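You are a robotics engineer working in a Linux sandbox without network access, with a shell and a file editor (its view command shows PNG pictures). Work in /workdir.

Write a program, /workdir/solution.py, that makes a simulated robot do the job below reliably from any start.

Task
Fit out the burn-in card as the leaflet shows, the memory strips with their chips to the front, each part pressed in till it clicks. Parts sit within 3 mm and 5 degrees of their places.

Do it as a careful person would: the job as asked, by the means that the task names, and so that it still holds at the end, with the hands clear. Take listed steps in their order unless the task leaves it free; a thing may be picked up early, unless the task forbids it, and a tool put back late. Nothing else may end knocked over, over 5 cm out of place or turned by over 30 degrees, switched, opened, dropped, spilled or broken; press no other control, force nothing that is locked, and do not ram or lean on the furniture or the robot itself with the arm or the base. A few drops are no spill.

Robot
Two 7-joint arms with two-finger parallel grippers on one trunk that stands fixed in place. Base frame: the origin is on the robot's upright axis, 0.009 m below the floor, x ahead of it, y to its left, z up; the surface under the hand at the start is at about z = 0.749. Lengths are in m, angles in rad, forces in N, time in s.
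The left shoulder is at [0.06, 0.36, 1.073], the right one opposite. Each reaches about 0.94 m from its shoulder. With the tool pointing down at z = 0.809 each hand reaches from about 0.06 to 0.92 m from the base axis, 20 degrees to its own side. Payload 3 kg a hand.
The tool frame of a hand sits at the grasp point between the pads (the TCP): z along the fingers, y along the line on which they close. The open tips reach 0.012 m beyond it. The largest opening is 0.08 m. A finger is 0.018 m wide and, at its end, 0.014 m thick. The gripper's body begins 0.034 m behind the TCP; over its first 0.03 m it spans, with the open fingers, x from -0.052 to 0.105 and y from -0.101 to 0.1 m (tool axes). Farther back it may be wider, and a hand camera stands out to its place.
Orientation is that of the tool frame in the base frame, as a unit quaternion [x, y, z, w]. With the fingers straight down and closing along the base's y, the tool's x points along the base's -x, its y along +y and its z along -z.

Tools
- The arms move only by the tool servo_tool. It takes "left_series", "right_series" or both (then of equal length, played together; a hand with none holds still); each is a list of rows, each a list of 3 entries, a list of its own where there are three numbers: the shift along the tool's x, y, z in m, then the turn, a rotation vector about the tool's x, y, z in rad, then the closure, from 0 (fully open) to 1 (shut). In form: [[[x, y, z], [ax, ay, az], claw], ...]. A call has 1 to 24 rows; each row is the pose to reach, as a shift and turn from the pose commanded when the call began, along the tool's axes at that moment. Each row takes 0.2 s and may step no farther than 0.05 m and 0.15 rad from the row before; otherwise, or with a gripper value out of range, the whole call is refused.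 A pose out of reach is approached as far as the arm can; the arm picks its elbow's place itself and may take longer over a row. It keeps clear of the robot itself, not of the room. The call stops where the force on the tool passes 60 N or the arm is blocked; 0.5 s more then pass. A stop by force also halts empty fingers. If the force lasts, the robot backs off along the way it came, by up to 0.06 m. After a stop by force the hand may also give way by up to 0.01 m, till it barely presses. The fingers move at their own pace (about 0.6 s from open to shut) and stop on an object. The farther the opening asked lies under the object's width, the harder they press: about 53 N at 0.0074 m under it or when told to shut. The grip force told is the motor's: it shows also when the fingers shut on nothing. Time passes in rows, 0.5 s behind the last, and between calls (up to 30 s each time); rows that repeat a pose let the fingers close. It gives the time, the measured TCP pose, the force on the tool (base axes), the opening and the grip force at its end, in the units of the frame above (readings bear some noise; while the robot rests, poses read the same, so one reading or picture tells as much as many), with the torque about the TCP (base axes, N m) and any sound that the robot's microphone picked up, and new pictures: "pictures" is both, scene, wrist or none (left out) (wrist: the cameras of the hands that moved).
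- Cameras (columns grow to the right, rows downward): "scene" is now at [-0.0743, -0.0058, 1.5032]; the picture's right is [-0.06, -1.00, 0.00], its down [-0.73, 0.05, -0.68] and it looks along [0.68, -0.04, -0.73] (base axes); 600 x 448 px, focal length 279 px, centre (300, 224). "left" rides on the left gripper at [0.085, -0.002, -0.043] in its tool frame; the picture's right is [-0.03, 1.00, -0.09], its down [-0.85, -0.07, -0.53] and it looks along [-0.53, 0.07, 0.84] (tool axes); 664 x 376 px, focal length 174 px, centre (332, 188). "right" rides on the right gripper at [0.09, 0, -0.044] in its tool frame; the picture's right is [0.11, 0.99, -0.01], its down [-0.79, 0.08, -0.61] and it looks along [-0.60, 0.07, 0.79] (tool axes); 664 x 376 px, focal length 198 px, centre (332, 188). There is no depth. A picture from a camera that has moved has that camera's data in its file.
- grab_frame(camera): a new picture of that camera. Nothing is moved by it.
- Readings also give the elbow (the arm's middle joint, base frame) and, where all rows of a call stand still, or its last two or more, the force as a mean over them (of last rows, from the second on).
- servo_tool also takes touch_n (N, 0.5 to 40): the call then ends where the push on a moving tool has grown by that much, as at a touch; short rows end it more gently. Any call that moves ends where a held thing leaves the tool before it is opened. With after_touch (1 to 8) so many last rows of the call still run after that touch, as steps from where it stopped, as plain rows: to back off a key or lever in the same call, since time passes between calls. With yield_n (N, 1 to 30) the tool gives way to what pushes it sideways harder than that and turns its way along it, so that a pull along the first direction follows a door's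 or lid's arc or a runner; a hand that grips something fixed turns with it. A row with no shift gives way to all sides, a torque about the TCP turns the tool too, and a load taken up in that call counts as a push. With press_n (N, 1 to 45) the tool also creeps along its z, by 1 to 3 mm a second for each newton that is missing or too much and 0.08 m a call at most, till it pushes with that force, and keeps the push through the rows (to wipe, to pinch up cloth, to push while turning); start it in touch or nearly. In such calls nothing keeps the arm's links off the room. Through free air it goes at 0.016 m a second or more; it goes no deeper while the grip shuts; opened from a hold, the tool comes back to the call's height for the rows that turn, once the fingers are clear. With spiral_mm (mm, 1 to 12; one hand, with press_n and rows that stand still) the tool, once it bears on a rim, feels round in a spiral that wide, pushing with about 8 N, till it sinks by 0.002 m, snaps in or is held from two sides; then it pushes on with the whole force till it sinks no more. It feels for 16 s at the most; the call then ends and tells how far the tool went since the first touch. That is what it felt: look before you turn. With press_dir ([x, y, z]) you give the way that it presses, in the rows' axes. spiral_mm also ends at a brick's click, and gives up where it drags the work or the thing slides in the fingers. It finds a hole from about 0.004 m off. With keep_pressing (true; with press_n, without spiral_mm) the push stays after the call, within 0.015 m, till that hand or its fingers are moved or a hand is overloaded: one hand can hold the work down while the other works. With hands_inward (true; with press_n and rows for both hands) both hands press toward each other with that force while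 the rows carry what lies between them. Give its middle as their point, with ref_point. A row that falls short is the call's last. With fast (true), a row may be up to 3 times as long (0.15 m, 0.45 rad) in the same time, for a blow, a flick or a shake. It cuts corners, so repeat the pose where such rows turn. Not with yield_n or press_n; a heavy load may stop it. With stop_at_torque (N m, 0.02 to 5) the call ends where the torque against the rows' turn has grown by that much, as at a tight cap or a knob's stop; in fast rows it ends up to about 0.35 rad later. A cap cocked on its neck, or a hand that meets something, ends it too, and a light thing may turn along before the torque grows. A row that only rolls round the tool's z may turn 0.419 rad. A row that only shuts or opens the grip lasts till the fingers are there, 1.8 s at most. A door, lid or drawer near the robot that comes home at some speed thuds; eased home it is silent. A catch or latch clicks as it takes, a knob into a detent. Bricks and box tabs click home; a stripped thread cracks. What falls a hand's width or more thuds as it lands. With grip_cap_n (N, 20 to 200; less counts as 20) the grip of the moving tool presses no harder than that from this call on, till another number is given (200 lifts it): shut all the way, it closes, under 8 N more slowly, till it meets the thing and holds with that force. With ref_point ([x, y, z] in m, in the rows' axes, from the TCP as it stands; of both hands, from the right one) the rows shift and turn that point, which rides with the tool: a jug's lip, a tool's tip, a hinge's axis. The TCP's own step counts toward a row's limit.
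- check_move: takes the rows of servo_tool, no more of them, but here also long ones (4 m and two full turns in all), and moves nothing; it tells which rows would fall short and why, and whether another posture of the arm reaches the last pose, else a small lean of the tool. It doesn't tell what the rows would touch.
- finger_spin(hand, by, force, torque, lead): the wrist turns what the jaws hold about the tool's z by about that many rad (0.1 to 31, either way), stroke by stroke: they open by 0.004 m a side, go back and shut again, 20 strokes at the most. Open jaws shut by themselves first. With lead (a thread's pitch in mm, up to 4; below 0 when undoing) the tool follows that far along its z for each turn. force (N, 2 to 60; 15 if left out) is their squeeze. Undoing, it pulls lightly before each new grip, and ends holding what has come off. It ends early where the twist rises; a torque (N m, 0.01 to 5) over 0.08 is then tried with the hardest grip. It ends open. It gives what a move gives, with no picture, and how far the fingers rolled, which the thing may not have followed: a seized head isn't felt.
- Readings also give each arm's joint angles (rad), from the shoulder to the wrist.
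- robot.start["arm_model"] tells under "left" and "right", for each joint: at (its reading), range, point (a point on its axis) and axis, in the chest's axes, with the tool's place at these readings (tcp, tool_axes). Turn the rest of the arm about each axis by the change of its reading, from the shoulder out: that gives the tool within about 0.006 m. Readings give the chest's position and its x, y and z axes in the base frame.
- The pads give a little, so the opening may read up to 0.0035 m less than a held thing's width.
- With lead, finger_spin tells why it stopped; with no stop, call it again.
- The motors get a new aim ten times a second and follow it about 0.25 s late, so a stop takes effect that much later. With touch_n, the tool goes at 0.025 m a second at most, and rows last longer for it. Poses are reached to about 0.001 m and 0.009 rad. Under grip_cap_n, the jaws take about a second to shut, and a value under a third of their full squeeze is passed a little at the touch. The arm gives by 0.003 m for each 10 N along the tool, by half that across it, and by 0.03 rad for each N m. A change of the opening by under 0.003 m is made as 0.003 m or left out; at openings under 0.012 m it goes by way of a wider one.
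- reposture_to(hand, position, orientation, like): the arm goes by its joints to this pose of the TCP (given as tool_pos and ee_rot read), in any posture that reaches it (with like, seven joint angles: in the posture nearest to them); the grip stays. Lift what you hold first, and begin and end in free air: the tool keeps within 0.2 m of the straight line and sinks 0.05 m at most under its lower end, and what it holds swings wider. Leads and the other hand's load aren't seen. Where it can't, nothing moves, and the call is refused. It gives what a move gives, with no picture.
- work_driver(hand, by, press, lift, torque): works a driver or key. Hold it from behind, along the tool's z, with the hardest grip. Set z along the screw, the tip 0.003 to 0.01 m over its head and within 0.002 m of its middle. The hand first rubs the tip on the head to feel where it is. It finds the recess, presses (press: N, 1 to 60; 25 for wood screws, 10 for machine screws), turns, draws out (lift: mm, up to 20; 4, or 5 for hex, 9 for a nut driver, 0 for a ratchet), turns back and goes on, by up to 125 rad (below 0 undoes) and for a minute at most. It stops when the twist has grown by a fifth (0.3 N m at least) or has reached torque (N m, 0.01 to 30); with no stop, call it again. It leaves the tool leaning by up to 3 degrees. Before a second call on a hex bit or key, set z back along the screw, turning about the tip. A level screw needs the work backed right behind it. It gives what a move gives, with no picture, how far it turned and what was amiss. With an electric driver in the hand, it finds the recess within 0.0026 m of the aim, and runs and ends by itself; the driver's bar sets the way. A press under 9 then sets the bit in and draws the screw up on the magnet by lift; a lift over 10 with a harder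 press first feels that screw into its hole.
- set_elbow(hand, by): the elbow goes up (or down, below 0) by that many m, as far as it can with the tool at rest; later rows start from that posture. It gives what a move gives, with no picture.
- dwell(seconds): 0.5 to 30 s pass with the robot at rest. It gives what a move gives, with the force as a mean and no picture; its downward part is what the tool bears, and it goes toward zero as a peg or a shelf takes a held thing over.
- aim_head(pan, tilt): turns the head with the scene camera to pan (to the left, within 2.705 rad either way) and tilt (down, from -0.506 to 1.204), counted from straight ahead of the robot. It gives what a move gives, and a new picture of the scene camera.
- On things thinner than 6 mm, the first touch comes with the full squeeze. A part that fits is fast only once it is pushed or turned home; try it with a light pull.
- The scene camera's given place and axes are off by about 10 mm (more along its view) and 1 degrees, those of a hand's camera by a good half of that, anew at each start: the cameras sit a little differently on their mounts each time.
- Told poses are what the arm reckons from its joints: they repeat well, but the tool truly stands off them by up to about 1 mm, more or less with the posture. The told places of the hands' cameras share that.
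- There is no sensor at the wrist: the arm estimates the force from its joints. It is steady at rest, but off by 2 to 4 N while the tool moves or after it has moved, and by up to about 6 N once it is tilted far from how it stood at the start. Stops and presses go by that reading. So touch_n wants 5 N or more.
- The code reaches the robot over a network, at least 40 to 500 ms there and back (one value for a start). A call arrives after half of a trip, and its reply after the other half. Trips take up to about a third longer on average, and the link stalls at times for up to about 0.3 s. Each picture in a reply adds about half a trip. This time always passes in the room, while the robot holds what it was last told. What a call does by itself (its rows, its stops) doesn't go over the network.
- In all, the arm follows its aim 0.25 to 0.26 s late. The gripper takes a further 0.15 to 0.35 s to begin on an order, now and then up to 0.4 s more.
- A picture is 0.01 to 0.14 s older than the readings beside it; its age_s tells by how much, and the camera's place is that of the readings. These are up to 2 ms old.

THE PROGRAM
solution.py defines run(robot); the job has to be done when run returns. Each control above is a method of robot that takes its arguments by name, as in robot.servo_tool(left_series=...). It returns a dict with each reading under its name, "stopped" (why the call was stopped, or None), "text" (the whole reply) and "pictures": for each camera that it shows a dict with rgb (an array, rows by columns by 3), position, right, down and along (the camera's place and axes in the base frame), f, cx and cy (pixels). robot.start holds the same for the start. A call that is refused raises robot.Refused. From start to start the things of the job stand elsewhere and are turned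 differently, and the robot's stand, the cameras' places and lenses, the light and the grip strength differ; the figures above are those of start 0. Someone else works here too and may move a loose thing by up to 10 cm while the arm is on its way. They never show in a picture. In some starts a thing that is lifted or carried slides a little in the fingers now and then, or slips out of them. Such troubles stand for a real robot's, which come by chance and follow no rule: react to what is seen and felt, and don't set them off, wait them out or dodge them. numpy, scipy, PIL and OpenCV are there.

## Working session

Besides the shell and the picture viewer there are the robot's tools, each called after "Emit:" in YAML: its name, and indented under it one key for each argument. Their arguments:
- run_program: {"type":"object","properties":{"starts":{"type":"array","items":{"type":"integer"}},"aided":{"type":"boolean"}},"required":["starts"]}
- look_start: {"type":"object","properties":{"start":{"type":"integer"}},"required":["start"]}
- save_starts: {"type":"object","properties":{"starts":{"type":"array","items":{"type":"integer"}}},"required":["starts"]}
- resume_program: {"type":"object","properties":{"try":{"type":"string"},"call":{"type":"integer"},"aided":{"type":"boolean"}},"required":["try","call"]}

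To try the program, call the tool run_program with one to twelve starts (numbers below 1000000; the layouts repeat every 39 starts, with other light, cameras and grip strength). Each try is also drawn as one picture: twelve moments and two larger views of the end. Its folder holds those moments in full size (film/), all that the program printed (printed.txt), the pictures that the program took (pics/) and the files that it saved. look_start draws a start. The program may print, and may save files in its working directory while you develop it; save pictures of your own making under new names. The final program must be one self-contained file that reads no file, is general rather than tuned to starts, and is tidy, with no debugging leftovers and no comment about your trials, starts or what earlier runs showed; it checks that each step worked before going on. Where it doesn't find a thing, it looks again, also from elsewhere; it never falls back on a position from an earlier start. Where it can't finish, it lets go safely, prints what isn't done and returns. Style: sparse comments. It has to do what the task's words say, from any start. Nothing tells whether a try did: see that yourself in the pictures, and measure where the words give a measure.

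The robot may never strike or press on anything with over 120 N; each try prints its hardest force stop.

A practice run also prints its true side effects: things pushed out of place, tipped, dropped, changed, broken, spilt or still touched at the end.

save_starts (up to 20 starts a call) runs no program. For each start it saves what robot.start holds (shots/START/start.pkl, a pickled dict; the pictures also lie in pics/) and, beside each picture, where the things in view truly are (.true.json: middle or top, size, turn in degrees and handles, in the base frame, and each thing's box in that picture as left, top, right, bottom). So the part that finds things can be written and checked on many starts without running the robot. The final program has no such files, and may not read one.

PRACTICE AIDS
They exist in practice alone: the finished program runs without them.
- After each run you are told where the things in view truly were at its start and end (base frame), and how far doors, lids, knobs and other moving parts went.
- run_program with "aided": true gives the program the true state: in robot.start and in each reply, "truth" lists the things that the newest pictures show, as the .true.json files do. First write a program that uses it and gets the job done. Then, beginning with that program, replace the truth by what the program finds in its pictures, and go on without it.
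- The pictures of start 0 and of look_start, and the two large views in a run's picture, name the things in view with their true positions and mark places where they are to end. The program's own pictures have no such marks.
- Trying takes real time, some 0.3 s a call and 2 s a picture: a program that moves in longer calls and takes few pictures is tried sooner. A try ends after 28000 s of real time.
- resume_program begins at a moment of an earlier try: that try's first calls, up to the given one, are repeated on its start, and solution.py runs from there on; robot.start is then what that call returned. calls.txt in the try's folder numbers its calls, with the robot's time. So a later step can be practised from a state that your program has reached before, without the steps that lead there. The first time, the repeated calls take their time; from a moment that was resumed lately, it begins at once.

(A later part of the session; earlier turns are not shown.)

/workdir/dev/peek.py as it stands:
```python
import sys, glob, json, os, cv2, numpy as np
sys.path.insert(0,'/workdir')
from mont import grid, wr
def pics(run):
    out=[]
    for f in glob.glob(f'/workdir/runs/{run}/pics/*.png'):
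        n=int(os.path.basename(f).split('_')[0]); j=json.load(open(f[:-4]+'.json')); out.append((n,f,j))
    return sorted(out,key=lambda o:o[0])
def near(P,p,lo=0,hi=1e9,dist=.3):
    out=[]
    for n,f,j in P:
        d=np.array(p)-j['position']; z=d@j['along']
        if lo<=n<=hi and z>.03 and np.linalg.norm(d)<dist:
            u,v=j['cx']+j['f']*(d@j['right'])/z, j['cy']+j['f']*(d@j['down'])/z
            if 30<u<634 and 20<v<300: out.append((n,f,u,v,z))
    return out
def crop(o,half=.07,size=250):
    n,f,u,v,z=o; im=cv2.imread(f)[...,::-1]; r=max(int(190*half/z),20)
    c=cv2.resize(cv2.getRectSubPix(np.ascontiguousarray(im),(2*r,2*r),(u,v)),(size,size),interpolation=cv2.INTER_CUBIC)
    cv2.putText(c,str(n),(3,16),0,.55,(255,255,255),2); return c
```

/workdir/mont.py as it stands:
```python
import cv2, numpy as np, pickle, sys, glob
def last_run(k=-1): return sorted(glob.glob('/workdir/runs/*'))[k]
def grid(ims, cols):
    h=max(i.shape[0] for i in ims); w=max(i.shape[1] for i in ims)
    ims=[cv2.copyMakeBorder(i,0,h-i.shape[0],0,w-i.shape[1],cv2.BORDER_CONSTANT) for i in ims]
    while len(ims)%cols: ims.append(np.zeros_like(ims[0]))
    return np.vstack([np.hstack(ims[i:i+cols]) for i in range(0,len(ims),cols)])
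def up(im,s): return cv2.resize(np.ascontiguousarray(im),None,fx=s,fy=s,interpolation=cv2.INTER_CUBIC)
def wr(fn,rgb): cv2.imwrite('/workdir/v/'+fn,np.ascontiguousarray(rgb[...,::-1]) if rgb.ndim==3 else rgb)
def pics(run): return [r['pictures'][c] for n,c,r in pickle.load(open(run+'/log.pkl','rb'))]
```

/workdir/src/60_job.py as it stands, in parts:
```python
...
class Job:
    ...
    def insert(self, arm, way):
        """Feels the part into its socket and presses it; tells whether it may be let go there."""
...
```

Emit:
run_program:
  starts: [104,115,126,137]

```text
start 104: the program ran to its end; ended at 1860 s after 1032 calls; force stops 0; side effects: none; picture: runs/057_start104/film.png
truly, at the start (base frame, m): memory strip middle [0.621, 0.347, 0.758], turned -156.0 degrees; memory strip middle [0.63, 0.326, 0.758], turned -156.0 degrees; memory strip middle [0.641, 0.302, 0.758], turned 24.0 degrees; memory strip middle [0.65, 0.281, 0.758], turned 24.0 degrees; flash carrier middle [0.446, 0.08, 0.748], turned -141.0 degrees; flash carrier middle [0.808, 0.093, 0.748], turned -180.0 degrees; heat sink middle [0.572, -0.089, 0.748], turned 123.0 degrees; orange relay middle [0.833, -0.09, 0.745], turned 110.0 degrees; blade fuse middle [0.472, -0.024, 0.739], turned -167.0 degrees; blade fuse middle [0.671, -0.076, 0.745], turned 18.0 degrees; bias link middle [0.545, -0.184, 0.741], turned 62.0 degrees; bias link middle [0.519, 0.083, 0.741], turned -104.0 degrees; scorched contact block middle [0.615, -0.255, 0.751], turned -78.0 degrees; spare part pad middle [0.615, -0.255, 0.74]; cube sensor middle [0.584, 0.425, 0.754], turned -85.0 degrees; plug holder middle [0.7, -0.08, 0.744], turned -81.0 degrees
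truly, at the end (base frame, m): memory strip middle [0.724, 0.145, 0.768], turned -77.0 degrees; memory strip middle [0.653, 0.129, 0.768], turned -77.0 degrees; memory strip middle [0.677, 0.134, 0.767], turned -77.0 degrees; memory strip middle [0.7, 0.14, 0.767], turned -77.0 degrees; flash carrier middle [0.598, 0.17, 0.763], turned 103.0 degrees; flash carrier middle [0.609, 0.122, 0.763], turned 103.0 degrees; heat sink middle [0.619, 0.075, 0.763], turned 103.0 degrees; orange relay middle [0.738, 0.044, 0.766], turned 103.0 degrees; blade fuse middle [0.702, 0.036, 0.761], turned 104.0 degrees; blade fuse middle [0.677, 0.03, 0.761], turned 103.0 degrees; bias link middle [0.621, 0.023, 0.765], turned 103.0 degrees; bias link middle [0.646, 0.029, 0.764], turned 103.0 degrees; round sensor middle [0.579, 0.476, 0.759], turned -85.0 degrees; socket thumb nut middle [0.66, -0.43, 0.801], turned -87.0 degrees; clamp thumb nut middle [0.636, 0.483, 0.753], turned -85.0 degrees; clamp thumb nut middle [0.64, 0.428, 0.753], turned -85.0 degrees
Setback with the fuse: it has to be laid in the open first.
Setback with the flash: it wasn't found where a hand can take it.
All parts have clicked in.

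start 115: the program ran to its end; ended at 2172 s after 1269 calls; force stops 1, the hardest at 85 N; side effects: none; picture: runs/057_start115/film.png
truly, at the start (base frame, m): memory strip middle [0.626, 0.223, 0.758], turned 161.0 degrees; memory strip middle [0.616, 0.209, 0.758], turned 160.0 degrees; memory strip middle [0.609, 0.188, 0.758], turned 160.0 degrees; memory strip middle [0.601, 0.167, 0.758], turned 160.0 degrees; flash carrier middle [0.722, 0.024, 0.748], turned 43.0 degrees; flash carrier middle [0.794, -0.241, 0.748], turned 4.0 degrees; heat sink middle [0.439, -0.18, 0.748], turned -11.0 degrees; orange relay middle [0.743, -0.057, 0.746], turned -54.0 degrees; blade fuse middle [0.421, -0.014, 0.74], turned 46.0 degrees; blade fuse middle [0.715, -0.202, 0.747], turned 179.0 degrees; bias link middle [0.444, 0.068, 0.742], turned 149.0 degrees; bias link middle [0.758, -0.156, 0.742], turned -125.0 degrees; plug holder middle [0.637, -0.221, 0.745], turned -112.0 degrees; scorched contact block middle [0.583, -0.362, 0.752], turned -86.0 degrees; spare part pad middle [0.583, -0.362, 0.741], turned -86.0 degrees; memory strip holder middle [0.612, 0.198, 0.746], turned -110.0 degrees
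truly, at the end (base frame, m): memory strip middle [0.637, 0.019, 0.767], turned -85.0 degrees; memory strip middle [0.591, 0.014, 0.767], turned -85.0 degrees; memory strip middle [0.614, 0.016, 0.767], turned -85.0 degrees; memory strip middle [0.66, 0.021, 0.767], turned -85.0 degrees; flash carrier middle [0.549, 0.014, 0.763], turned 95.0 degrees; flash carrier middle [0.544, 0.06, 0.763], turned 95.0 degrees; heat sink middle [0.553, -0.032, 0.763], turned 95.0 degrees; orange relay middle [0.661, -0.077, 0.766], turned 95.0 degrees; blade fuse middle [0.601, -0.082, 0.762], turned -85.0 degrees; blade fuse middle [0.626, -0.08, 0.762], turned 96.0 degrees; bias link middle [0.546, -0.082, 0.764], turned 96.0 degrees; bias link middle [0.572, -0.079, 0.764], turned 97.0 degrees; fixture plate middle [0.524, 0.533, 0.796], turned -99.0 degrees; socket thumb nut middle [0.663, -0.487, 0.799], turned -48.0 degrees; round sensor middle [0.52, 0.363, 0.76], turned -86.0 degrees; clamp thumb nut middle [0.575, 0.369, 0.754], turned -86.0 degrees
Setback with the strip: it can't be fitted as it is held.
Setback with the relay: it can't be fitted as it is held.
Setback with the fuse: it has to be laid in the open first.
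Setback with the fuse: it slipped out of the fingers.
All parts have clicked in.

start 126: the program ran to its end; ended at 1869 s after 1134 calls; force stops 0; side effects: none; picture: runs/057_start126/film.png
truly, at the start (base frame, m): memory strip middle [0.684, 0.259, 0.754], turned 21.0 degrees; memory strip middle [0.693, 0.237, 0.754], turned 21.0 degrees; memory strip middle [0.701, 0.215, 0.754], turned 21.0 degrees; memory strip middle [0.71, 0.193, 0.754], turned 21.0 degrees; flash carrier middle [0.654, -0.165, 0.749], turned -24.0 degrees; flash carrier middle [0.488, -0.054, 0.743], turned 94.0 degrees; heat sink middle [0.878, -0.201, 0.743], turned 113.0 degrees; orange relay middle [0.576, -0.11, 0.74], turned 25.0 degrees; blade fuse middle [0.741, -0.228, 0.734], turned -59.0 degrees; blade fuse middle [0.576, -0.286, 0.734], turned 162.0 degrees; bias link middle [0.671, -0.224, 0.739], turned -122.0 degrees; bias link middle [0.846, 0.025, 0.737], turned 35.0 degrees; cube sensor middle [0.554, 0.327, 0.749], turned -87.0 degrees; clamp thumb nut middle [0.613, 0.328, 0.747], turned -87.0 degrees; round sensor middle [0.551, 0.381, 0.753], turned -87.0 degrees; spacer sleeve middle [0.675, 0.333, 0.775], turned -87.0 degrees
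truly, at the end (base frame, m): memory strip middle [0.681, 0.261, 0.753], turned 27.0 degrees; memory strip middle [0.81, 0.099, 0.734], turned -55.0 degrees; memory strip middle [0.738, 0.074, 0.763], turned -76.0 degrees; memory strip middle [0.763, 0.08, 0.763], turned -76.0 degrees; flash carrier middle [0.654, -0.165, 0.749], turned -24.0 degrees; flash carrier middle [0.488, -0.054, 0.743], turned 94.0 degrees; heat sink middle [0.878, -0.201, 0.743], turned 113.0 degrees; orange relay middle [0.576, -0.11, 0.74], turned 25.0 degrees; blade fuse middle [0.741, -0.228, 0.734], turned -59.0 degrees; blade fuse middle [0.576, -0.286, 0.734], turned 162.0 degrees; bias link middle [0.671, -0.224, 0.739], turned -122.0 degrees; bias link middle [0.497, 0.053, 0.737], turned 136.0 degrees; fixture plate middle [0.488, 0.55, 0.786], turned -48.0 degrees; round sensor middle [0.551, 0.381, 0.753], turned -87.0 degrees; clamp thumb nut middle [0.61, 0.386, 0.747], turned -87.0 degrees; clamp bar middle [0.65, 0.549, 0.741], turned -83.0 degrees
Setback with the link: it has to be laid in the open first.
Setback with the strip: it slipped out of the fingers.
Setback with the strip: it slipped out of the fingers.
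Setback with the strip: it slipped out of the fingers.
Setback with the strip: it had to be drawn into the open first.
Setback with the strip: it had to be drawn into the open first.
Setback with the strip: it had to be drawn into the open first.
Setback with the strip: it had to be drawn into the open first.
Setback with the strip: it had to be drawn into the open first.
Setback with the strip: it had to be drawn into the open first.
Setback with the strip: it had to be drawn into the open first.
Setback with the strip: it had to be drawn into the open first.
Setback with the strip: it had to be drawn into the open first.
Setback with the strip: it had to be drawn into the open first.
Setback with the strip: it had to be drawn into the open first.
Setback with the strip: it had to be drawn into the open first.
Not fitted: strip, strip, relay, fuse, fuse, flash, flash, sink, link, link.

start 137: the program ran to its end; ended at 2336 s after 1235 calls; force stops 1, the hardest at 101 N; side effects: none; picture: runs/057_start137/film.png
truly, at the start (base frame, m): memory strip middle [0.776, 0.18, 0.764], turned -16.0 degrees; memory strip middle [0.77, 0.158, 0.764], turned -16.0 degrees; memory strip middle [0.763, 0.136, 0.764], turned -16.0 degrees; memory strip middle [0.757, 0.114, 0.764], turned -16.0 degrees; flash carrier middle [0.617, -0.279, 0.759], turned -72.0 degrees; flash carrier middle [0.834, -0.041, 0.754], turned 97.0 degrees; heat sink middle [0.564, -0.279, 0.757], turned 62.0 degrees; orange relay middle [0.806, -0.318, 0.751], turned 11.0 degrees; blade fuse middle [0.577, -0.15, 0.745], turned -5.0 degrees; blade fuse middle [0.526, -0.227, 0.745], turned -111.0 degrees; bias link middle [0.552, -0.029, 0.747], turned -15.0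 degrees; bias link middle [0.745, -0.333, 0.752], turned 2.0 degrees; cube sensor middle [0.706, 0.274, 0.76], turned -102.0 degrees; scorched contact block middle [0.598, -0.404, 0.757], turned -54.0 degrees; spare part pad middle [0.598, -0.404, 0.746]; socket thumb nut middle [0.548, -0.53, 0.802], turned -142.0 degrees
truly, at the end (base frame, m): memory strip middle [0.689, -0.02, 0.773], turned -82.0 degrees; memory strip middle [0.713, -0.017, 0.773], turned -82.0 degrees; memory strip middle [0.737, -0.013, 0.773], turned -83.0 degrees; memory strip middle [0.76, -0.01, 0.773], turned -83.0 degrees; flash carrier middle [0.645, -0.022, 0.769], turned 97.0 degrees; flash carrier middle [0.639, 0.026, 0.769], turned -83.0 degrees; heat sink middle [0.651, -0.069, 0.769], turned 97.0 degrees; orange relay middle [0.764, -0.111, 0.772], turned 97.0 degrees; blade fuse middle [0.728, -0.115, 0.767], turned 97.0 degrees; blade fuse middle [0.703, -0.119, 0.767], turned 97.0 degrees; bias link middle [0.673, -0.117, 0.769], turned 97.0 degrees; bias link middle [0.646, -0.12, 0.77], turned -82.0 degrees; socket thumb nut middle [0.548, -0.53, 0.802], turned -142.0 degrees; socket thumb nut middle [0.493, -0.575, 0.802], turned -142.0 degrees; pressure plate middle [0.521, -0.552, 0.791], turned -142.0 degrees; guide frame middle [0.521, -0.552, 0.778], turned -142.0 degrees
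Setback with the relay: it has to be laid in the open first.
Setback with the relay: it was moved.
Setback with the relay: it wasn't found where a hand can take it.
All parts have clicked in.
```

```bash
cd /workdir; cat > /tmp/a.py <<'E'
import sys; sys.path.insert(0,'/workdir/dev')
from peek import *
P=pics('057_start126')
N=near(P,(.81,.099,.734),330,dist=.22)
print(len(N), [o[0] for o in N])
wr('a.png',grid([crop(o,.1,330) for o in N[::max(len(N)//24,1)][:30]],6))
E
python3 /tmp/a.py; cat src/45_bench.py
```

```text
95 [403, 405, 409, 411, 415, 417, 440, 454, 456, 495, 631, 784, 818, 820, 839, 841, 849, 851, 855, 870, 872, 875, 877, 881, 883, 887, 902, 904, 907, 909, 912, 914, 917, 931, 933, 937, 939, 942, 944, 947, 961, 963, 966, 968, 971, 973, 977, 991, 993, 996, 998, 1001, 1003, 1006, 1021, 1023, 1026, 1028, 1031, 1033, 1036, 1050, 1052, 1056, 1058, 1062, 1064, 1069, 1083, 1085, 1088, 1090, 1093, 1095, 1098, 1112, 1114, 1117, 1119, 1122, 1124, 1127, 1141, 1143, 1147, 1149, 1152, 1157, 1172, 1174, 1177, 1179, 1183, 1185, 1189]


# ---------------------------------------------------------------- the bench

class Bench:
    """What is known of the card, the stands for the parts and everything else on the bench."""

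    def __init__(self):
        self.card, self.table, self.scale, self.stands = frame([650, 0, 755]), 755 - BOARD, 1., {}
        self.fitted, self.cloud = [], np.zeros((0, 3))
        self.chart()

    @property
    def base(self):
        return apply(self.card, self.card_solids()[0][1])

    def shape(self, kind):
        return shape_of(kind, self.scale)

    def seats(self, kind, mouth):
        """The poses in which a part may sit in its socket."""
        corners = self.shape(kind).corners
        foot = corners[corners[:, 2] < corners[:, 2].min() + .1].mean(0)
        seat = self.card @ frame((mouth - PLUNGE[kind] * Z) * self.scale - foot)
        return seat @ BOTH_WAYS[:1 if kind == 'strip' else 2]

    def card_solids(self):
        solids = [(material, points * self.scale) for material, points in card_solids()]
        return solids + [solid for kind, T in self.fitted for solid in placed(self.shape(kind).solids, T)]

    def known(self, strips=()):
        things = [*self.stands.items(), *(('strip', T) for T in strips)]
        solids = [solid for kind, T in things for solid in placed(self.shape(kind).solids, T)]
        return placed(self.card_solids(), self.card) + solids

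    def is_on_mat(self, shape, T):
        return apply(T, shape.corners)[:, 2].min() < self.table + 2.5

    def is_on_card(self, T):
        return (abs((inv(self.card) @ T)[:2, 3]) < [110, 90]).all() and T[2, 3] > self.card[2, 3]

    def is_ramp(self, shape, T):
        """Tells whether the part is a strip that slopes up from between two slots."""
        return shape.is_long and self.is_on_card(T) and .25 < abs(T[2, 2]) < .65

    def could_stand(self, T):
        """Tells whether a loose strip could stand upright at T."""
        return not self.is_fitted(T) and self.is_on_card(shifted(T, 20 * Z)) == self.is_on_card(shifted(T, -11 * Z))

    def would_slide(self, shape, T):
        """Tells whether the part can be dragged without taking a stand along."""
        return self.is_on_mat(shape, T) or self.is_on_card(T) or (shape.is_long and abs(T[2, 1]) > .96)

    def is_fitted(self, T):
        offsets = [(kind, abs((inv(self.card @ seat) @ T)[:3, 3])) for kind, seat in self.fitted]
        return any((offset < np.array(BODY[kind]) / 2 + 4 * (kind == 'strip') * Y).all() for kind, offset in offsets)

    def is_racked(self, T):
        slots = (np.outer(RACK_SLOTS, Y) + RACKED * Z) * self.scale
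        return 'rack' in self.stands and norm(apply(self.stands['rack'], slots) - T[:3, 3], axis=1).min() < 5

    def see(self, shots):
        """Takes in stereo pairs of shots."""
        points = np.vstack([stereo(a, b) for a, b in zip(shots[::2], shots[1::2])])
        points = np.vstack([self.cloud, points[points[:, 2] > self.table + 3]])
        _, distinct = np.unique((points / 1.4).astype(int) @ [2 ** 24, 2 ** 12, 1], return_index=True)
        self.cloud = without_strays(carve(points[distinct], shots), self.table)
        self.chart()

    def beside(self, solids, margin):
        """The cloud without the points over or under the solids."""
        return self.cloud[Relief(*AREA).add_solids(solids).grown(margin).depth(self.cloud) < -500]

    def chart(self, modelled=(), margin=5, others=()):
        """Draws the height maps, in which the others stand in for the cloud at the modelled solids."""
        self.exact = Relief(*AREA, self.table).add_solids([points for _, points in self.known()] + list(others))
        cloud = self.beside([self.base, *modelled], margin)
        self.seen = Relief(*AREA).add_points(cloud[self.exact.grown(4).depth(cloud) < 0])
        raised = np.where(self.exact.heights > self.table + .1, self.exact.heights, -1e3)
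        heights = np.maximum(self.seen.heights, raised)
        self.near, self.wide = Relief(*AREA, heights).grown(3), Relief(*AREA, np.maximum(heights, self.table)).grown(12)

    def crowding(self, poses, gap):
        """A cost for how near the hand comes to things in each pose; endless where it would hit them."""
        costs = []
        for chunk in np.split(poses, range(200, len(poses), 200)):
            fingers, body = (apply(chunk, points) for points in hand_points(round(gap)))
            hits = (self.exact.depth(fingers).max(1) > .5) | (self.near.depth(body).max(1) > 0)
            hits |= body[..., 2].min(1) < self.table + 3
            closeness = np.clip(self.wide.depth(body).max(1), 0, 12)
            k = np.flatnonzero(~hits & (closeness > 8))
            hits[k] = self.near.depth(apply(chunk[k], hand_points(0, 6)[1])).max(1) > 0
            cost = np.clip(self.near.depth(fingers), 0, 6).sum(1) / 120
            cost += np.clip(self.seen.depth(fingers), 0, 8).sum(1) / 25
            costs += list(np.where(hits, np.inf, cost + closeness / 8))
        return np.array(costs)

    def tightness(self, poses, gap):
        """A cost for poses in which the fingertips only just miss a known solid."""
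        beside = Relief(*AREA, cv2.dilate(self.exact.heights, None))
        return np.clip(beside.depth(apply(poses, fingertips(gap))).max(1, initial=0) - .5, 0, 4)

    def ways_out(self, shape, T):
        """The best shifts, each with its cost, by which the part at T might slide into the open."""
        ground = Relief(*AREA, np.maximum(self.exact.heights, self.seen.heights))
        body = skin([apply(T, shape.corners)], 3)
        lengths = (16, 32, 55) if shape.is_long and self.is_on_card(T) else [min(np.ptp(shape.corners), 55)]
        ways = turn(np.outer(heading(T[:3, 0]) + np.arange(0, 360, 15), Z)) @ X
        pulls = np.vstack([ways * length for length in lengths])
        track = body + np.linspace(0, 1, 12)[:, None, None, None] * pulls[:, None]
        snags = np.clip(ground.depth(track) - np.maximum(ground.depth(body), 0) - .5, 0, 3).mean((0, 2))
        costs = 30 * snags + np.clip(ground.grown(20).depth(track[-1]) - 20, 0, 4).mean(1)
        costs += norm(pulls, axis=1) / 30 + pulls[:, 0] / 60
        slope, best = T[:3, 2] * np.sign(T[2, 2]), [(costs[k], pulls[k]) for k in np.argsort(costs)[:10]]
        if self.is_ramp(shape, T):  # drawn uphill, it tips flat
            best.append((0, slope * [9, 9, -11]))
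        return best

    def cover(self, shift):
        """How much the card would run into if it were shifted."""
        around = apply(inv(shifted(self.card, shift)), self.beside([self.base], 8))
        return np.sqrt((abs(around) < [*self.card_solids()[0][1].max(0)[:2] + 8, 30]).all(1).sum())

    def lumps(self):
        """The middles of unknown things that are about as large as the heat sink."""
        tops = Relief(*AREA).add_points(self.cloud[self.exact.grown(3).depth(self.cloud) < -7]).grown(3).heights
        for window in ndimage.find_objects(ndimage.label(tops > 0)[0]):
            low, high = np.array([(k.start, k.stop) for k in window]).T * AREA[2] + AREA[0]
            if 24 < min(high - low) and max(high - low) < 60 and 20 < tops[window].max() - self.table < 80:
                yield np.r_[(low + high) / 2, max(tops[window].max() - 26, self.table + 5)]

    def in_sight(self, place, eyes):
        rays = place + 12 * Z + unit(eyes - place)[:, None] * np.arange(45, 200, 4)[:, None]
        return (self.near.depth(rays) > 0).sum(1) < 2


@lru_cache
def shape_of(kind, scale):
    return Shape(MODELS[kind], scale, {'holder': 3, 'strip': 2}.get(kind, 1.2))


def placed(solids, T):
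    return [(material, apply(T, points)) for material, points in solids]


# ---------------------------------------------------------------- ways to hold a part

AREA = (200, -750), (1200, 750), 1.5
SLACK = 7


def skin(solids, spacing):
    points, random = [], np.random.default_rng(0)
    for corners in solids:
        for a, b, c in corners[ConvexHull(corners).simplices]:
            points += list(random.dirichlet([.5] * 3, int(2 * norm(np.cross(b - a, c - a)) / spacing ** 2)) @ [a, b, c])
    _, distinct = np.unique(np.round(np.array(points) / spacing), axis=0, return_index=True)
    return np.vstack([*solids, np.array(points)[distinct]])


@lru_cache
def hand_points(gap, spacing=15):
    """Samples of the fingers and, that far apart, of the rest of the hand."""
    solids = hand_solids(gap)
    return skin(solids[-4:], 3.5), skin(solids[:-4], spacing)


def fingertips(gap):
    return np.array([(x, side * (gap / 2 + y), z) for x in range(-9, 10, 3) for y in np.linspace(-2, 14, 6)
                     for side in (-1, 1) for z in (12, 7, 2)])


@lru_cache
def hand_relief(gap):
    """The room that a hand takes up while it comes along its z and closes to the gap."""
    area, solids = ((-200, -200), (200, 200), .5), hand_solids(gap)
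    relief = Relief(*area).add_solids(solids[-4:] + hand_solids(gap + SLACK)[-4:]).grown(1.2)
    relief.heights = np.maximum(relief.heights, Relief(*area).add_solids(solids[:-4]).grown(2.5).heights)
    return relief


def hold_costs(grips, half):
    """Costs of tool poses in a part's frame: for a weak hold, and for pressing the part in like that."""
    weak, awkward = [], []
    for grip in grips:
        across = np.eye(3)[abs(grip[:3, 1]).argmax()]
        face = face_points(tuple(half * (1 - across)))
        x, _, z = ((face - grip[:3, 3]) @ grip[:3, :3]).T
        contact = face[(abs(x) < 8.4) & (z > -9.5) & (z < 11.6)]
        share = min(len(contact) / np.prod(np.minimum(4 * half * (1 - across) + 1, 34)), 1)
        middle, extent = (contact.mean(0), norm(contact.std(0)) + .1) if len(contact) else (half, .1)
        weak.append(.6 * (1 / share - 1) + norm(middle) / 40 if share > .15 else np.inf)
        shallow = max(middle[2] / half[2] - .62, 0) * (half[1] < 1.5)  # a strip that is held above its chips leans
        cost = 6 * norm(middle[:2]) / half[0] + 4 / extent + 8 * (1 + grip[2, 2]) + 10 * shallow
        awkward.append(cost if grip[2, 2] < -.74 and shallow < .17 else np.inf)
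    return np.array(weak), np.array(awkward)


@lru_cache
def face_points(half):
    return np.array(list(itertools.product(*[np.linspace(-h, h, int(4 * h) + 1) for h in half])))


@lru_cache
def grips_of(kind, scale):
    """For each way of closing on the part: the width, tool poses in the part's frame, and their two costs."""
    half, groups = np.array(BODY[kind]) * scale / 2, []
    sides = (0, 10, 20, 32, 45) if kind == 'strip' else (0, 4, 8, 10, 12)
    depths = np.array([-7, -4, -2.5, -1.7, -.8, .8, 2, 4, 6.5]) - 12
    offsets = itertools.product(sorted({*sides, *np.negative(sides)}), [0], depths)
    offsets = frame(list(offsets))
    for axis in (Y, Z) if kind == 'strip' else (X, Y):
        width, start = 2 * half @ axis, Y if axis[2] else -Z
        turns = [turn(axis * k) @ np.c_[np.cross(way * axis, start), way * axis, start]
                 for k in range(0, 360, 10) for way in (1, -1)]
        grips = (frame(R=np.array(turns))[:, None] @ offsets).reshape(-1, 4, 4)
        closed = Relief((-200, -200), (200, 200), .5).add_solids(hand_solids(width + 2.6))
        grips = grips[[closed.depth(apply(T, shape_of(kind, scale).edge)).max() < -2 for T in inv(grips)]]
        weak, awkward = hold_costs(grips, half)
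        groups.append((width, *(each[weak < np.inf] for each in (grips, weak, awkward))))
    return groups


def rough_grips(shape, T):
    """For each direction of closing, the width of the part at T and tool poses that hold it anyhow."""
    long = shape.is_long
    corners = (shape.corners * [not long, 1, 1]) @ T[:3, :3].T
    middles = apply(T, np.outer(range(-60, 61, 6) if long else [0], X))
    depths = -2, -5, -8, -11.2, -10.5 - corners[:, 2].max() / 2
    offsets = itertools.product([0] if long else range(-10, 11, 2), [0], depths)
    offsets = frame([offset for offset in offsets if long or offset[2] < -7])
    for azimuth in heading(T[:3, 0]) + np.arange(0, 360, 180 if long else 6):
        turns = np.array([tool(azimuth, tilt) for tilt in (-24, -12, 0, 12, 21, 30, 45)])
        span = corners @ turns[0, :, 1]
        poses = frame(middles[:, None] + turns[0, :, 1] * (span.min() + span.max()) / 2, turns)
        yield np.ptp(span), (poses[:, :, None] @ offsets).reshape(-1, 4, 4)


def righting_grips(shape, T):
    """Widths and tool poses with which the closing fingers stand the leaning strip at T upright."""
    up = T[:3, 2] * np.sign(T[2, 2])
    turns = np.array([tool(heading(T[:3, 0]) + way, tilt) for way in (0, 180) for tilt in (0, 15, 30)])
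    for bite in (10, 14) if .4 < up[2] < .98 else ():
        tops = apply(T, np.outer(range(-48, 49, 12), X)) + up * shape.corners[:, 2].max()
        poses = frame(tops[:, None] - bite / 2 * up * [1, 1, 2], turns) @ frame(-12 * Z)
        yield bite * norm(up[:2]) + 3, poses.reshape(-1, 4, 4)


def scooping_grips(shape, T, gap):
    """Tool poses with a finger just behind the raised edge of the strip at T, and the shifts that then swing it up."""
    up = T[:3, 2] * np.sign(T[2, 2])
    back, edge = unit(up * [1, 1, 0]), T[:3, 3] + up * shape.corners[:, 2].max()
    choices = np.array(list(itertools.product(range(-24, 25, 12), (.5, .9, 1.3), (0, 180))))
    poses = [frame(edge + x * T[:3, 0] + (play - gap / 2) * back + 8 * Z, tool(heading(T[:3, 0]) + way))
             for x, play, way in choices]
    return np.array(poses), abs(choices) @ [1 / 12, -1.8, 0], (8 * Z - 10 * back, -12 * back)


def touches(shape, T):
    """Tool poses in which the closed fingertips rest on the part at T, and how far off its middle and upright."""
    body = np.vstack([points for material, points in shape.solids if material not in ('steel', 'brass')])
    top = Relief(*AREA).add_solids([apply(T, body)]).grown(1.5)
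    half = int(shape.corners[:, 0].max())
    spots = list(itertools.product(range(-half, half + 1, half // 3), range(-16, 17, 2), [0]))
    turns = np.array([tool(azimuth, tilt) for azimuth in range(0, 360, 15) for tilt in (0, 20, 36, 45)])
    poses = frame(T[:3, 3], turn(Z * heading(T[:3, 0]))) @ frame(np.array(spots)[:, None], turns).reshape(-1, 4, 4)
    tips = apply(poses, fingertips(0))
    depths = top.depth(tips) - 1.5
    bearing = (depths > depths.max(1, keepdims=True) - 1) & (depths > -50)
    k = np.flatnonzero(bearing.sum(1) > 4)
    middles = (tips[k] * bearing[k, :, None]).sum(1) / bearing[k].sum(1)[:, None]
    outward = (middles - T[:3, 3]) * [1, 1, 0]
    off = norm(outward, axis=1) / half + norm((middles - poses[k, :3, 3])[:, :2], axis=1) / 12 + 4 * poses[k, 2, 0]
    if not shape.is_long:
        off[top.depth(middles + 4 * unit(outward)) < -50] = np.inf
    return shifted(poses[k], np.outer(depths[k].max(1), Z)), off


def facing(a, b, side):
    """The part's axes such that hands along its a and b come from above, the first on that side."""
    up, across = -unit(a + b), unit(b - a) * side
    return np.stack([np.cross(across, up), across, up], -2)


def best_takers(grips, width, takers, room=0):
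    """For each grip, the cheapest of the takers (cost, width, grip) for which it leaves room, and the cost."""
    costs, choices = np.full(len(grips), np.inf), np.zeros(len(grips), int)
    points = np.vstack([*hand_points(round(width)), hand_points(round(width + SLACK))[0]])
    tips = np.array([(x, y * (width / 2 + 1), z) for x in (-8, 8) for y in (-1, 1) for z in (-9, 2, 11)])
    for index, (cost, other_width, other) in enumerate(takers):
        apart = np.degrees(np.arccos(np.clip(grips[:, :3, 2] @ other[:3, 2], -1, 1)))
        total = cost + ((apart - 85) / 35) ** 2
        k = np.flatnonzero((apart > 45) & (total < costs - .1))
        for some in (tips, points[::12], points):
            k = k[hand_relief(other_width).depth(apply(inv(other) @ grips[k], some)).max(1) < -room]
        costs[k], choices[k] = total[k], index
    return costs, choices
```

View /workdir/v/a.png

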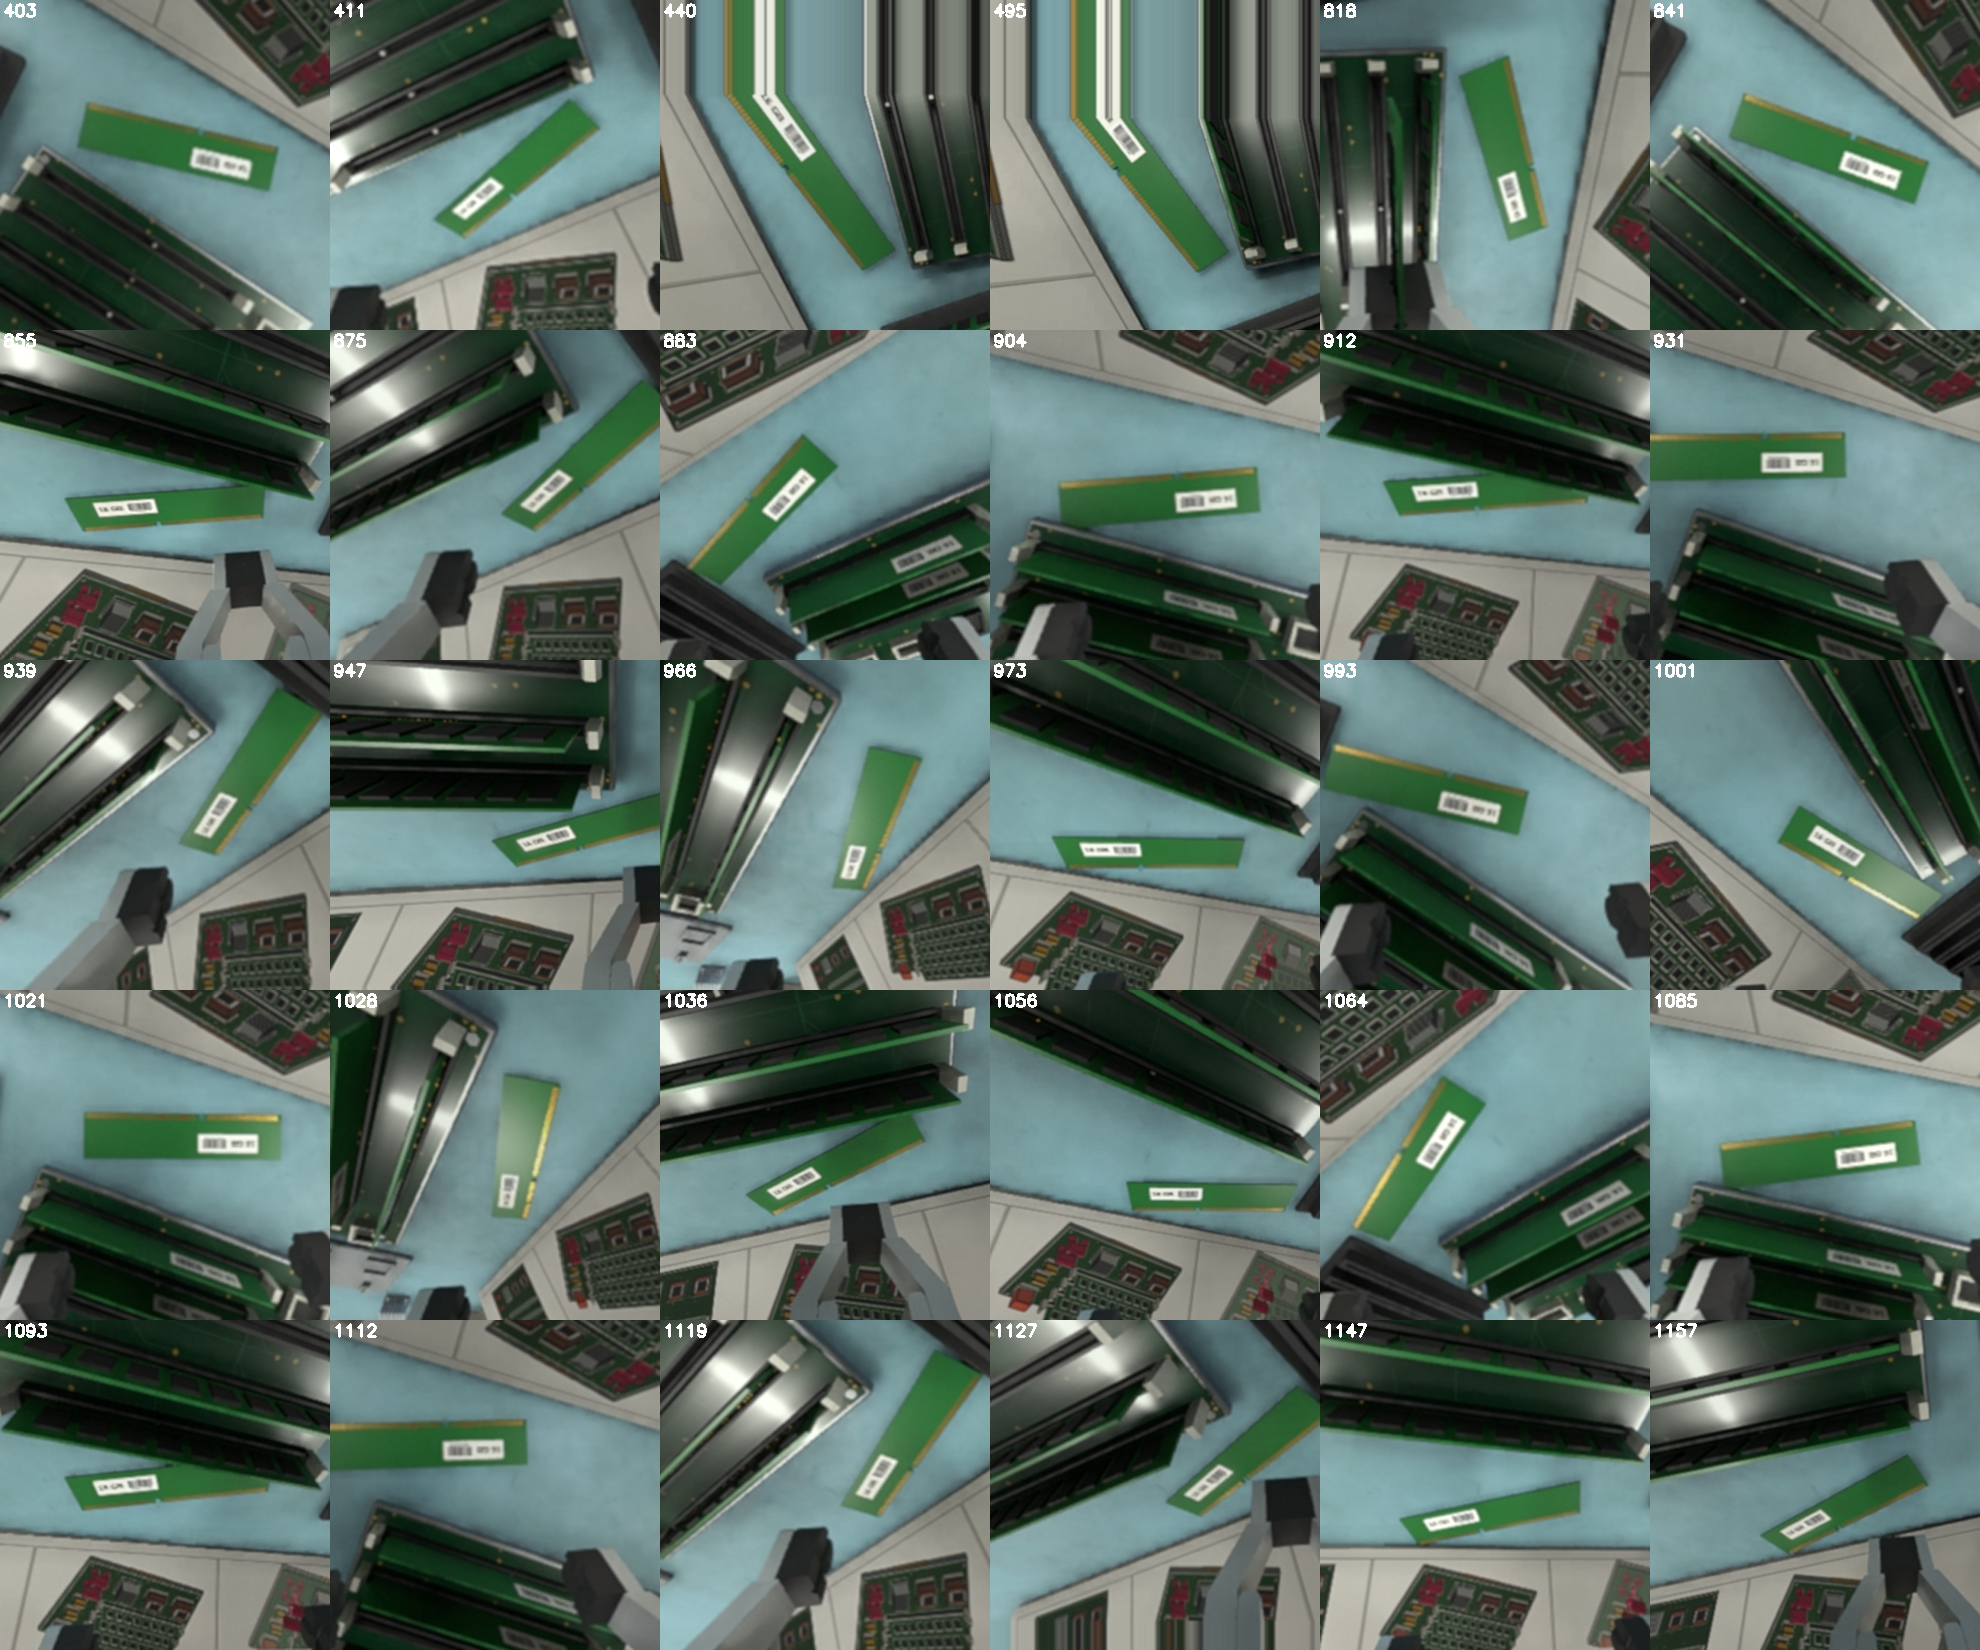

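```bash
cd /workdir && cat > dev/runs_of.py <<'E'
import sys
for run in sys.argv[1:]:
    L=[l.split() for l in open(f'/workdir/runs/{run}/calls.txt')]
    print(run)
    i=0
    while i<len(L):
        if L[i][3]=='grab_frame' and L[i-2][3]=='grab_frame' and L[i-1][3]=='servo_tool':
            k=i+1
            while k<len(L) and L[k][3]=='servo_tool': k+=1
            if k-i>7: print(' ',L[i+1][0],L[i][1],[round(float(L[m][1])-float(L[m-1][1]),1) for m in range(i+1,k)])
        i+=1
E
python3 dev/runs_of.py 057_start137 057_start115 057_start104; grep -h -B6 -A3 "^! .*force" runs/04*/log.txt runs/05*/log.txt | cut -c1-260 | tail -120
```

```text
057_start137
  235 440.6 [1.7, 1.2, 2.4, 2.1, 2.3, 2.2, 2.2, 2.3, 1.4, 1.4, 2.2, 1.8]
  285 533.0 [1.8, 1.2, 2.8, 2.0, 1.9, 1.9, 2.0, 2.2, 1.2, 2.1, 2.2, 2.0]
  337 631.7 [2.0, 1.2, 1.7, 2.2, 1.5, 1.7, 2.0, 2.2, 1.2, 2.0, 2.2, 2.1]
  388 727.2 [2.1, 1.2, 1.6, 1.6, 1.7, 1.4, 1.8, 2.2, 2.6, 1.5, 1.3, 2.3, 2.0]
  668 1216.3 [2.1, 1.2, 2.7, 1.7, 1.8, 2.0, 2.0, 2.0, 2.0, 2.3, 1.6, 1.8]
  734 1339.3 [2.4, 1.2, 3.1, 2.0, 1.9, 1.9, 2.3, 2.0, 2.0, 2.0, 1.7, 1.0, 1.8, 1.8]
  801 1467.3 [2.4, 1.2, 2.5, 1.7, 1.5, 1.6, 1.2, 1.2, 2.6, 2.2, 1.8, 2.0, 2.0, 1.6, 1.6, 1.9]
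  849 1559.9 [2.4, 1.3, 2.8, 2.0, 1.8, 2.0, 2.0, 1.8, 2.0, 1.6, 2.0]
  893 1640.1 [2.6, 1.2, 2.8, 1.8, 2.0, 2.0, 1.8, 1.8, 2.0, 1.6, 1.8]
  934 1725.6 [2.6, 1.2, 2.4, 2.2, 1.0, 1.6, 1.8]
  1009 1876.1 [2.8, 1.2, 3.0, 2.2, 2.1, 2.0, 1.2, 1.2, 2.7, 2.2, 2.4, 2.3, 1.2, 1.2, 2.3, 1.7, 1.7, 1.7, 1.2, 1.2, 2.8, 2.2, 2.1, 2.0, 1.3, 1.2, 2.3, 1.9, 2.0, 1.9, 1.2, 1.2, 2.7, 1.9, 2.1, 2.2, 2.0, 2.0, 2.0, 2.2, 1.8, 3.4, 5.9, 4.6, 6.4, 2.0]
  1070 2005.4 [2.7, 1.2, 3.1, 2.1, 2.0, 2.1, 1.2, 1.2, 2.7, 2.1, 2.1, 2.1, 1.2, 1.2, 2.6, 2.0, 2.1, 1.9, 1.2, 1.1, 2.2, 2.1, 2.1, 2.1, 1.3, 1.2, 1.7, 1.9, 2.0, 2.0, 1.3, 1.1, 2.6, 1.9, 2.0, 2.0, 2.1, 2.2, 1.6, 2.0, 2.0]
  1161 2175.1 [2.9, 1.2, 3.3, 2.1, 2.1, 2.0, 1.2, 1.2, 2.8, 2.2, 2.1, 1.9, 1.2, 1.2, 2.8, 1.7, 1.7, 1.7, 1.2, 1.2, 2.8, 2.2, 1.9, 2.0, 1.2, 1.2, 2.8, 2.2, 1.9, 1.9, 1.3, 1.2, 2.7, 2.0, 2.0, 1.9, 2.0, 2.0, 1.4, 3.4, 5.6, 1.9, 6.4, 2.0]
  1221 2300.9 [2.9, 1.2, 3.4, 2.0, 1.9, 2.1, 2.0, 2.0, 2.2, 2.0, 1.8, 1.4, 2.0, 5.1]
057_start115
  309 506.6 [1.5, 1.0, 3.0, 1.6, 1.7, 1.7, 2.0, 1.8, 1.0, 1.8, 2.0, 1.8]
  439 751.3 [1.5, 1.0, 3.0, 1.0, 0.8, 1.4, 2.0, 1.8]
  490 836.3 [1.7, 1.0, 2.8, 1.6, 0.8, 1.4, 2.0, 1.6]
  539 916.1 [1.7, 1.0, 2.8, 1.9, 1.0, 1.6, 2.0, 1.6]
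  653 1117.1 [1.7, 6.0, 0.8, 5.4, 1.8, 4.8, 1.3, 1.3, 1.3, 1.2, 1.6]
  698 1204.4 [1.7, 1.0, 2.6, 1.6, 1.8, 1.6, 1.0, 0.8, 1.4, 1.8]
  815 1418.2 [1.9, 1.0, 2.8, 1.9, 1.6, 1.6, 1.0, 1.0, 2.8, 1.6, 1.8, 1.2, 1.3, 1.8]
  996 1689.9 [2.1, 1.0, 2.8, 1.8, 1.0, 1.4, 1.8]
  1035 1758.8 [2.0, 1.0, 2.6, 1.6, 1.8, 1.9, 2.2, 1.6, 2.0, 1.2, 1.8]
  1078 1829.7 [2.3, 1.0, 2.7, 1.6, 1.4, 1.5, 2.0, 2.0, 1.8, 1.2, 1.4, 1.8]
  1137 1944.1 [2.4, 1.0, 2.2, 1.8, 0.8, 1.7, 1.8]
  1193 2039.9 [2.5, 1.0, 2.9, 1.5, 1.6, 1.5, 2.0, 1.9, 1.0, 1.4, 1.8]
  1256 2144.7 [2.5, 1.0, 1.9, 2.4, 1.6, 1.5, 2.0, 1.8, 1.0, 1.2, 1.6, 5.5, 1.6]
057_start104
  231 418.9 [1.7, 1.1, 2.3, 1.9, 1.1, 1.6, 2.1, 2.0]
  277 499.8 [1.7, 1.1, 3.0, 1.0, 1.4, 2.1, 1.8]
  323 581.2 [1.9, 1.2, 2.9, 1.0, 1.7, 2.2, 2.0]
  369 660.6 [2.1, 1.2, 1.7, 2.4, 1.0, 1.5, 2.2, 2.0]
  425 766.8 [2.2, 1.1, 2.8, 2.2, 1.9, 2.0, 2.0, 2.0, 1.5, 1.7]
  489 883.9 [2.1, 1.1, 2.4, 1.9, 1.8, 1.9, 1.1, 1.2, 3.2, 1.5, 1.8, 1.8, 1.9, 1.6, 1.6, 2.0]
  594 1080.4 [2.2, 1.2, 2.9, 1.8, 1.8, 1.8, 2.3, 1.9, 1.2, 1.8, 1.7]
  807 1427.8 [2.5, 1.1, 2.6, 2.0, 1.7, 1.8, 2.3, 2.1, 1.4, 1.4, 1.7]
  852 1524.3 [2.7, 1.2, 2.3, 2.0, 2.0, 1.8, 1.3, 2.1, 2.0]
  912 1639.1 [2.8, 1.1, 2.4, 1.7, 1.9, 1.6, 1.2, 1.2, 2.8, 1.9, 1.9, 1.9, 1.2, 1.1, 2.2, 1.6, 1.8, 1.2, 1.2, 1.7, 1.9, 1.6, 1.7, 1.1, 1.2, 2.8, 1.8, 1.9, 1.9, 1.1, 1.2, 2.6, 1.7, 1.6, 1.7, 2.1, 2.1, 1.9, 1.3, 1.3, 1.8]
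  1008 1810.7 [3.1, 1.1, 3.1, 1.9, 1.9, 2.0, 1.1, 1.2, 2.2, 1.7, 1.7, 1.7, 1.1, 1.2, 3.1, 1.7, 1.9, 1.9, 1.9, 2.0, 2.2, 1.3, 1.6, 1.8, 4.4]
   push [-0. 1. 6.] [1. -2. 12.] 3.3
   push [0.5 1.8 10.2] [1. -3. 18.] 3.3
   push [1.1 2.7 15.] [-0. -4. 27.] 3.3
   push [1.8 3.7 19.5] [1. -4. 35.] 3.3
   push [2.3 4.6 23.3] [2. -3. 40.] 3.2
  heard snap
! right [643. 95. 748.] stopped in row 5 (right hand): the force on the tool passed its limit at 95 N (the readings are from after the stop); the commanded pose is now the measured one []
   push [0. 0. 0.] [2. -2. 5.] -0.7
  pressed True [0.1 -0.4 -0.7 0.2 -0.3 0.1]
  fitted off [-0.2 -0. -0.6] yaw 0 tilt 0/0
--
  touch (-1.2, 0) [1.2 0.7 9.4 -0.2 -0.1 0.] [0.3 -0.8 2.5] off [0.8 -0.2 -1.] yaw 0 tilt 1/0
  touch (0, 0) [0.6 0.2 10.6 -0.2 -0.1 0.] [0.4 -0.3 0.4] off [0.4 -0.7 -1.2] yaw 0 tilt 1/0
   push [1.8 0.2 4.] [0. 2. 7.] 8.8
   push [2.2 -1.2 9.7] [-1. 1. 16.] 7.9
   push [3. -1.7 13.2] [0. -0. 22.] 5.5
  heard snap
! left [577. -157. 759.] stopped in row 5 (left hand): the force on the tool passed its limit at 60 N (the readings are from after the stop); the commanded pose is now the measured one []
   push [0. 0. 0.] [1. -2. 2.] 1.5
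  pressed True [0.3 0.8 1.5 -0.4 -0.4 0.1]
  fitted off [1.1 0.5 0.5] yaw 0 tilt 1/0
```

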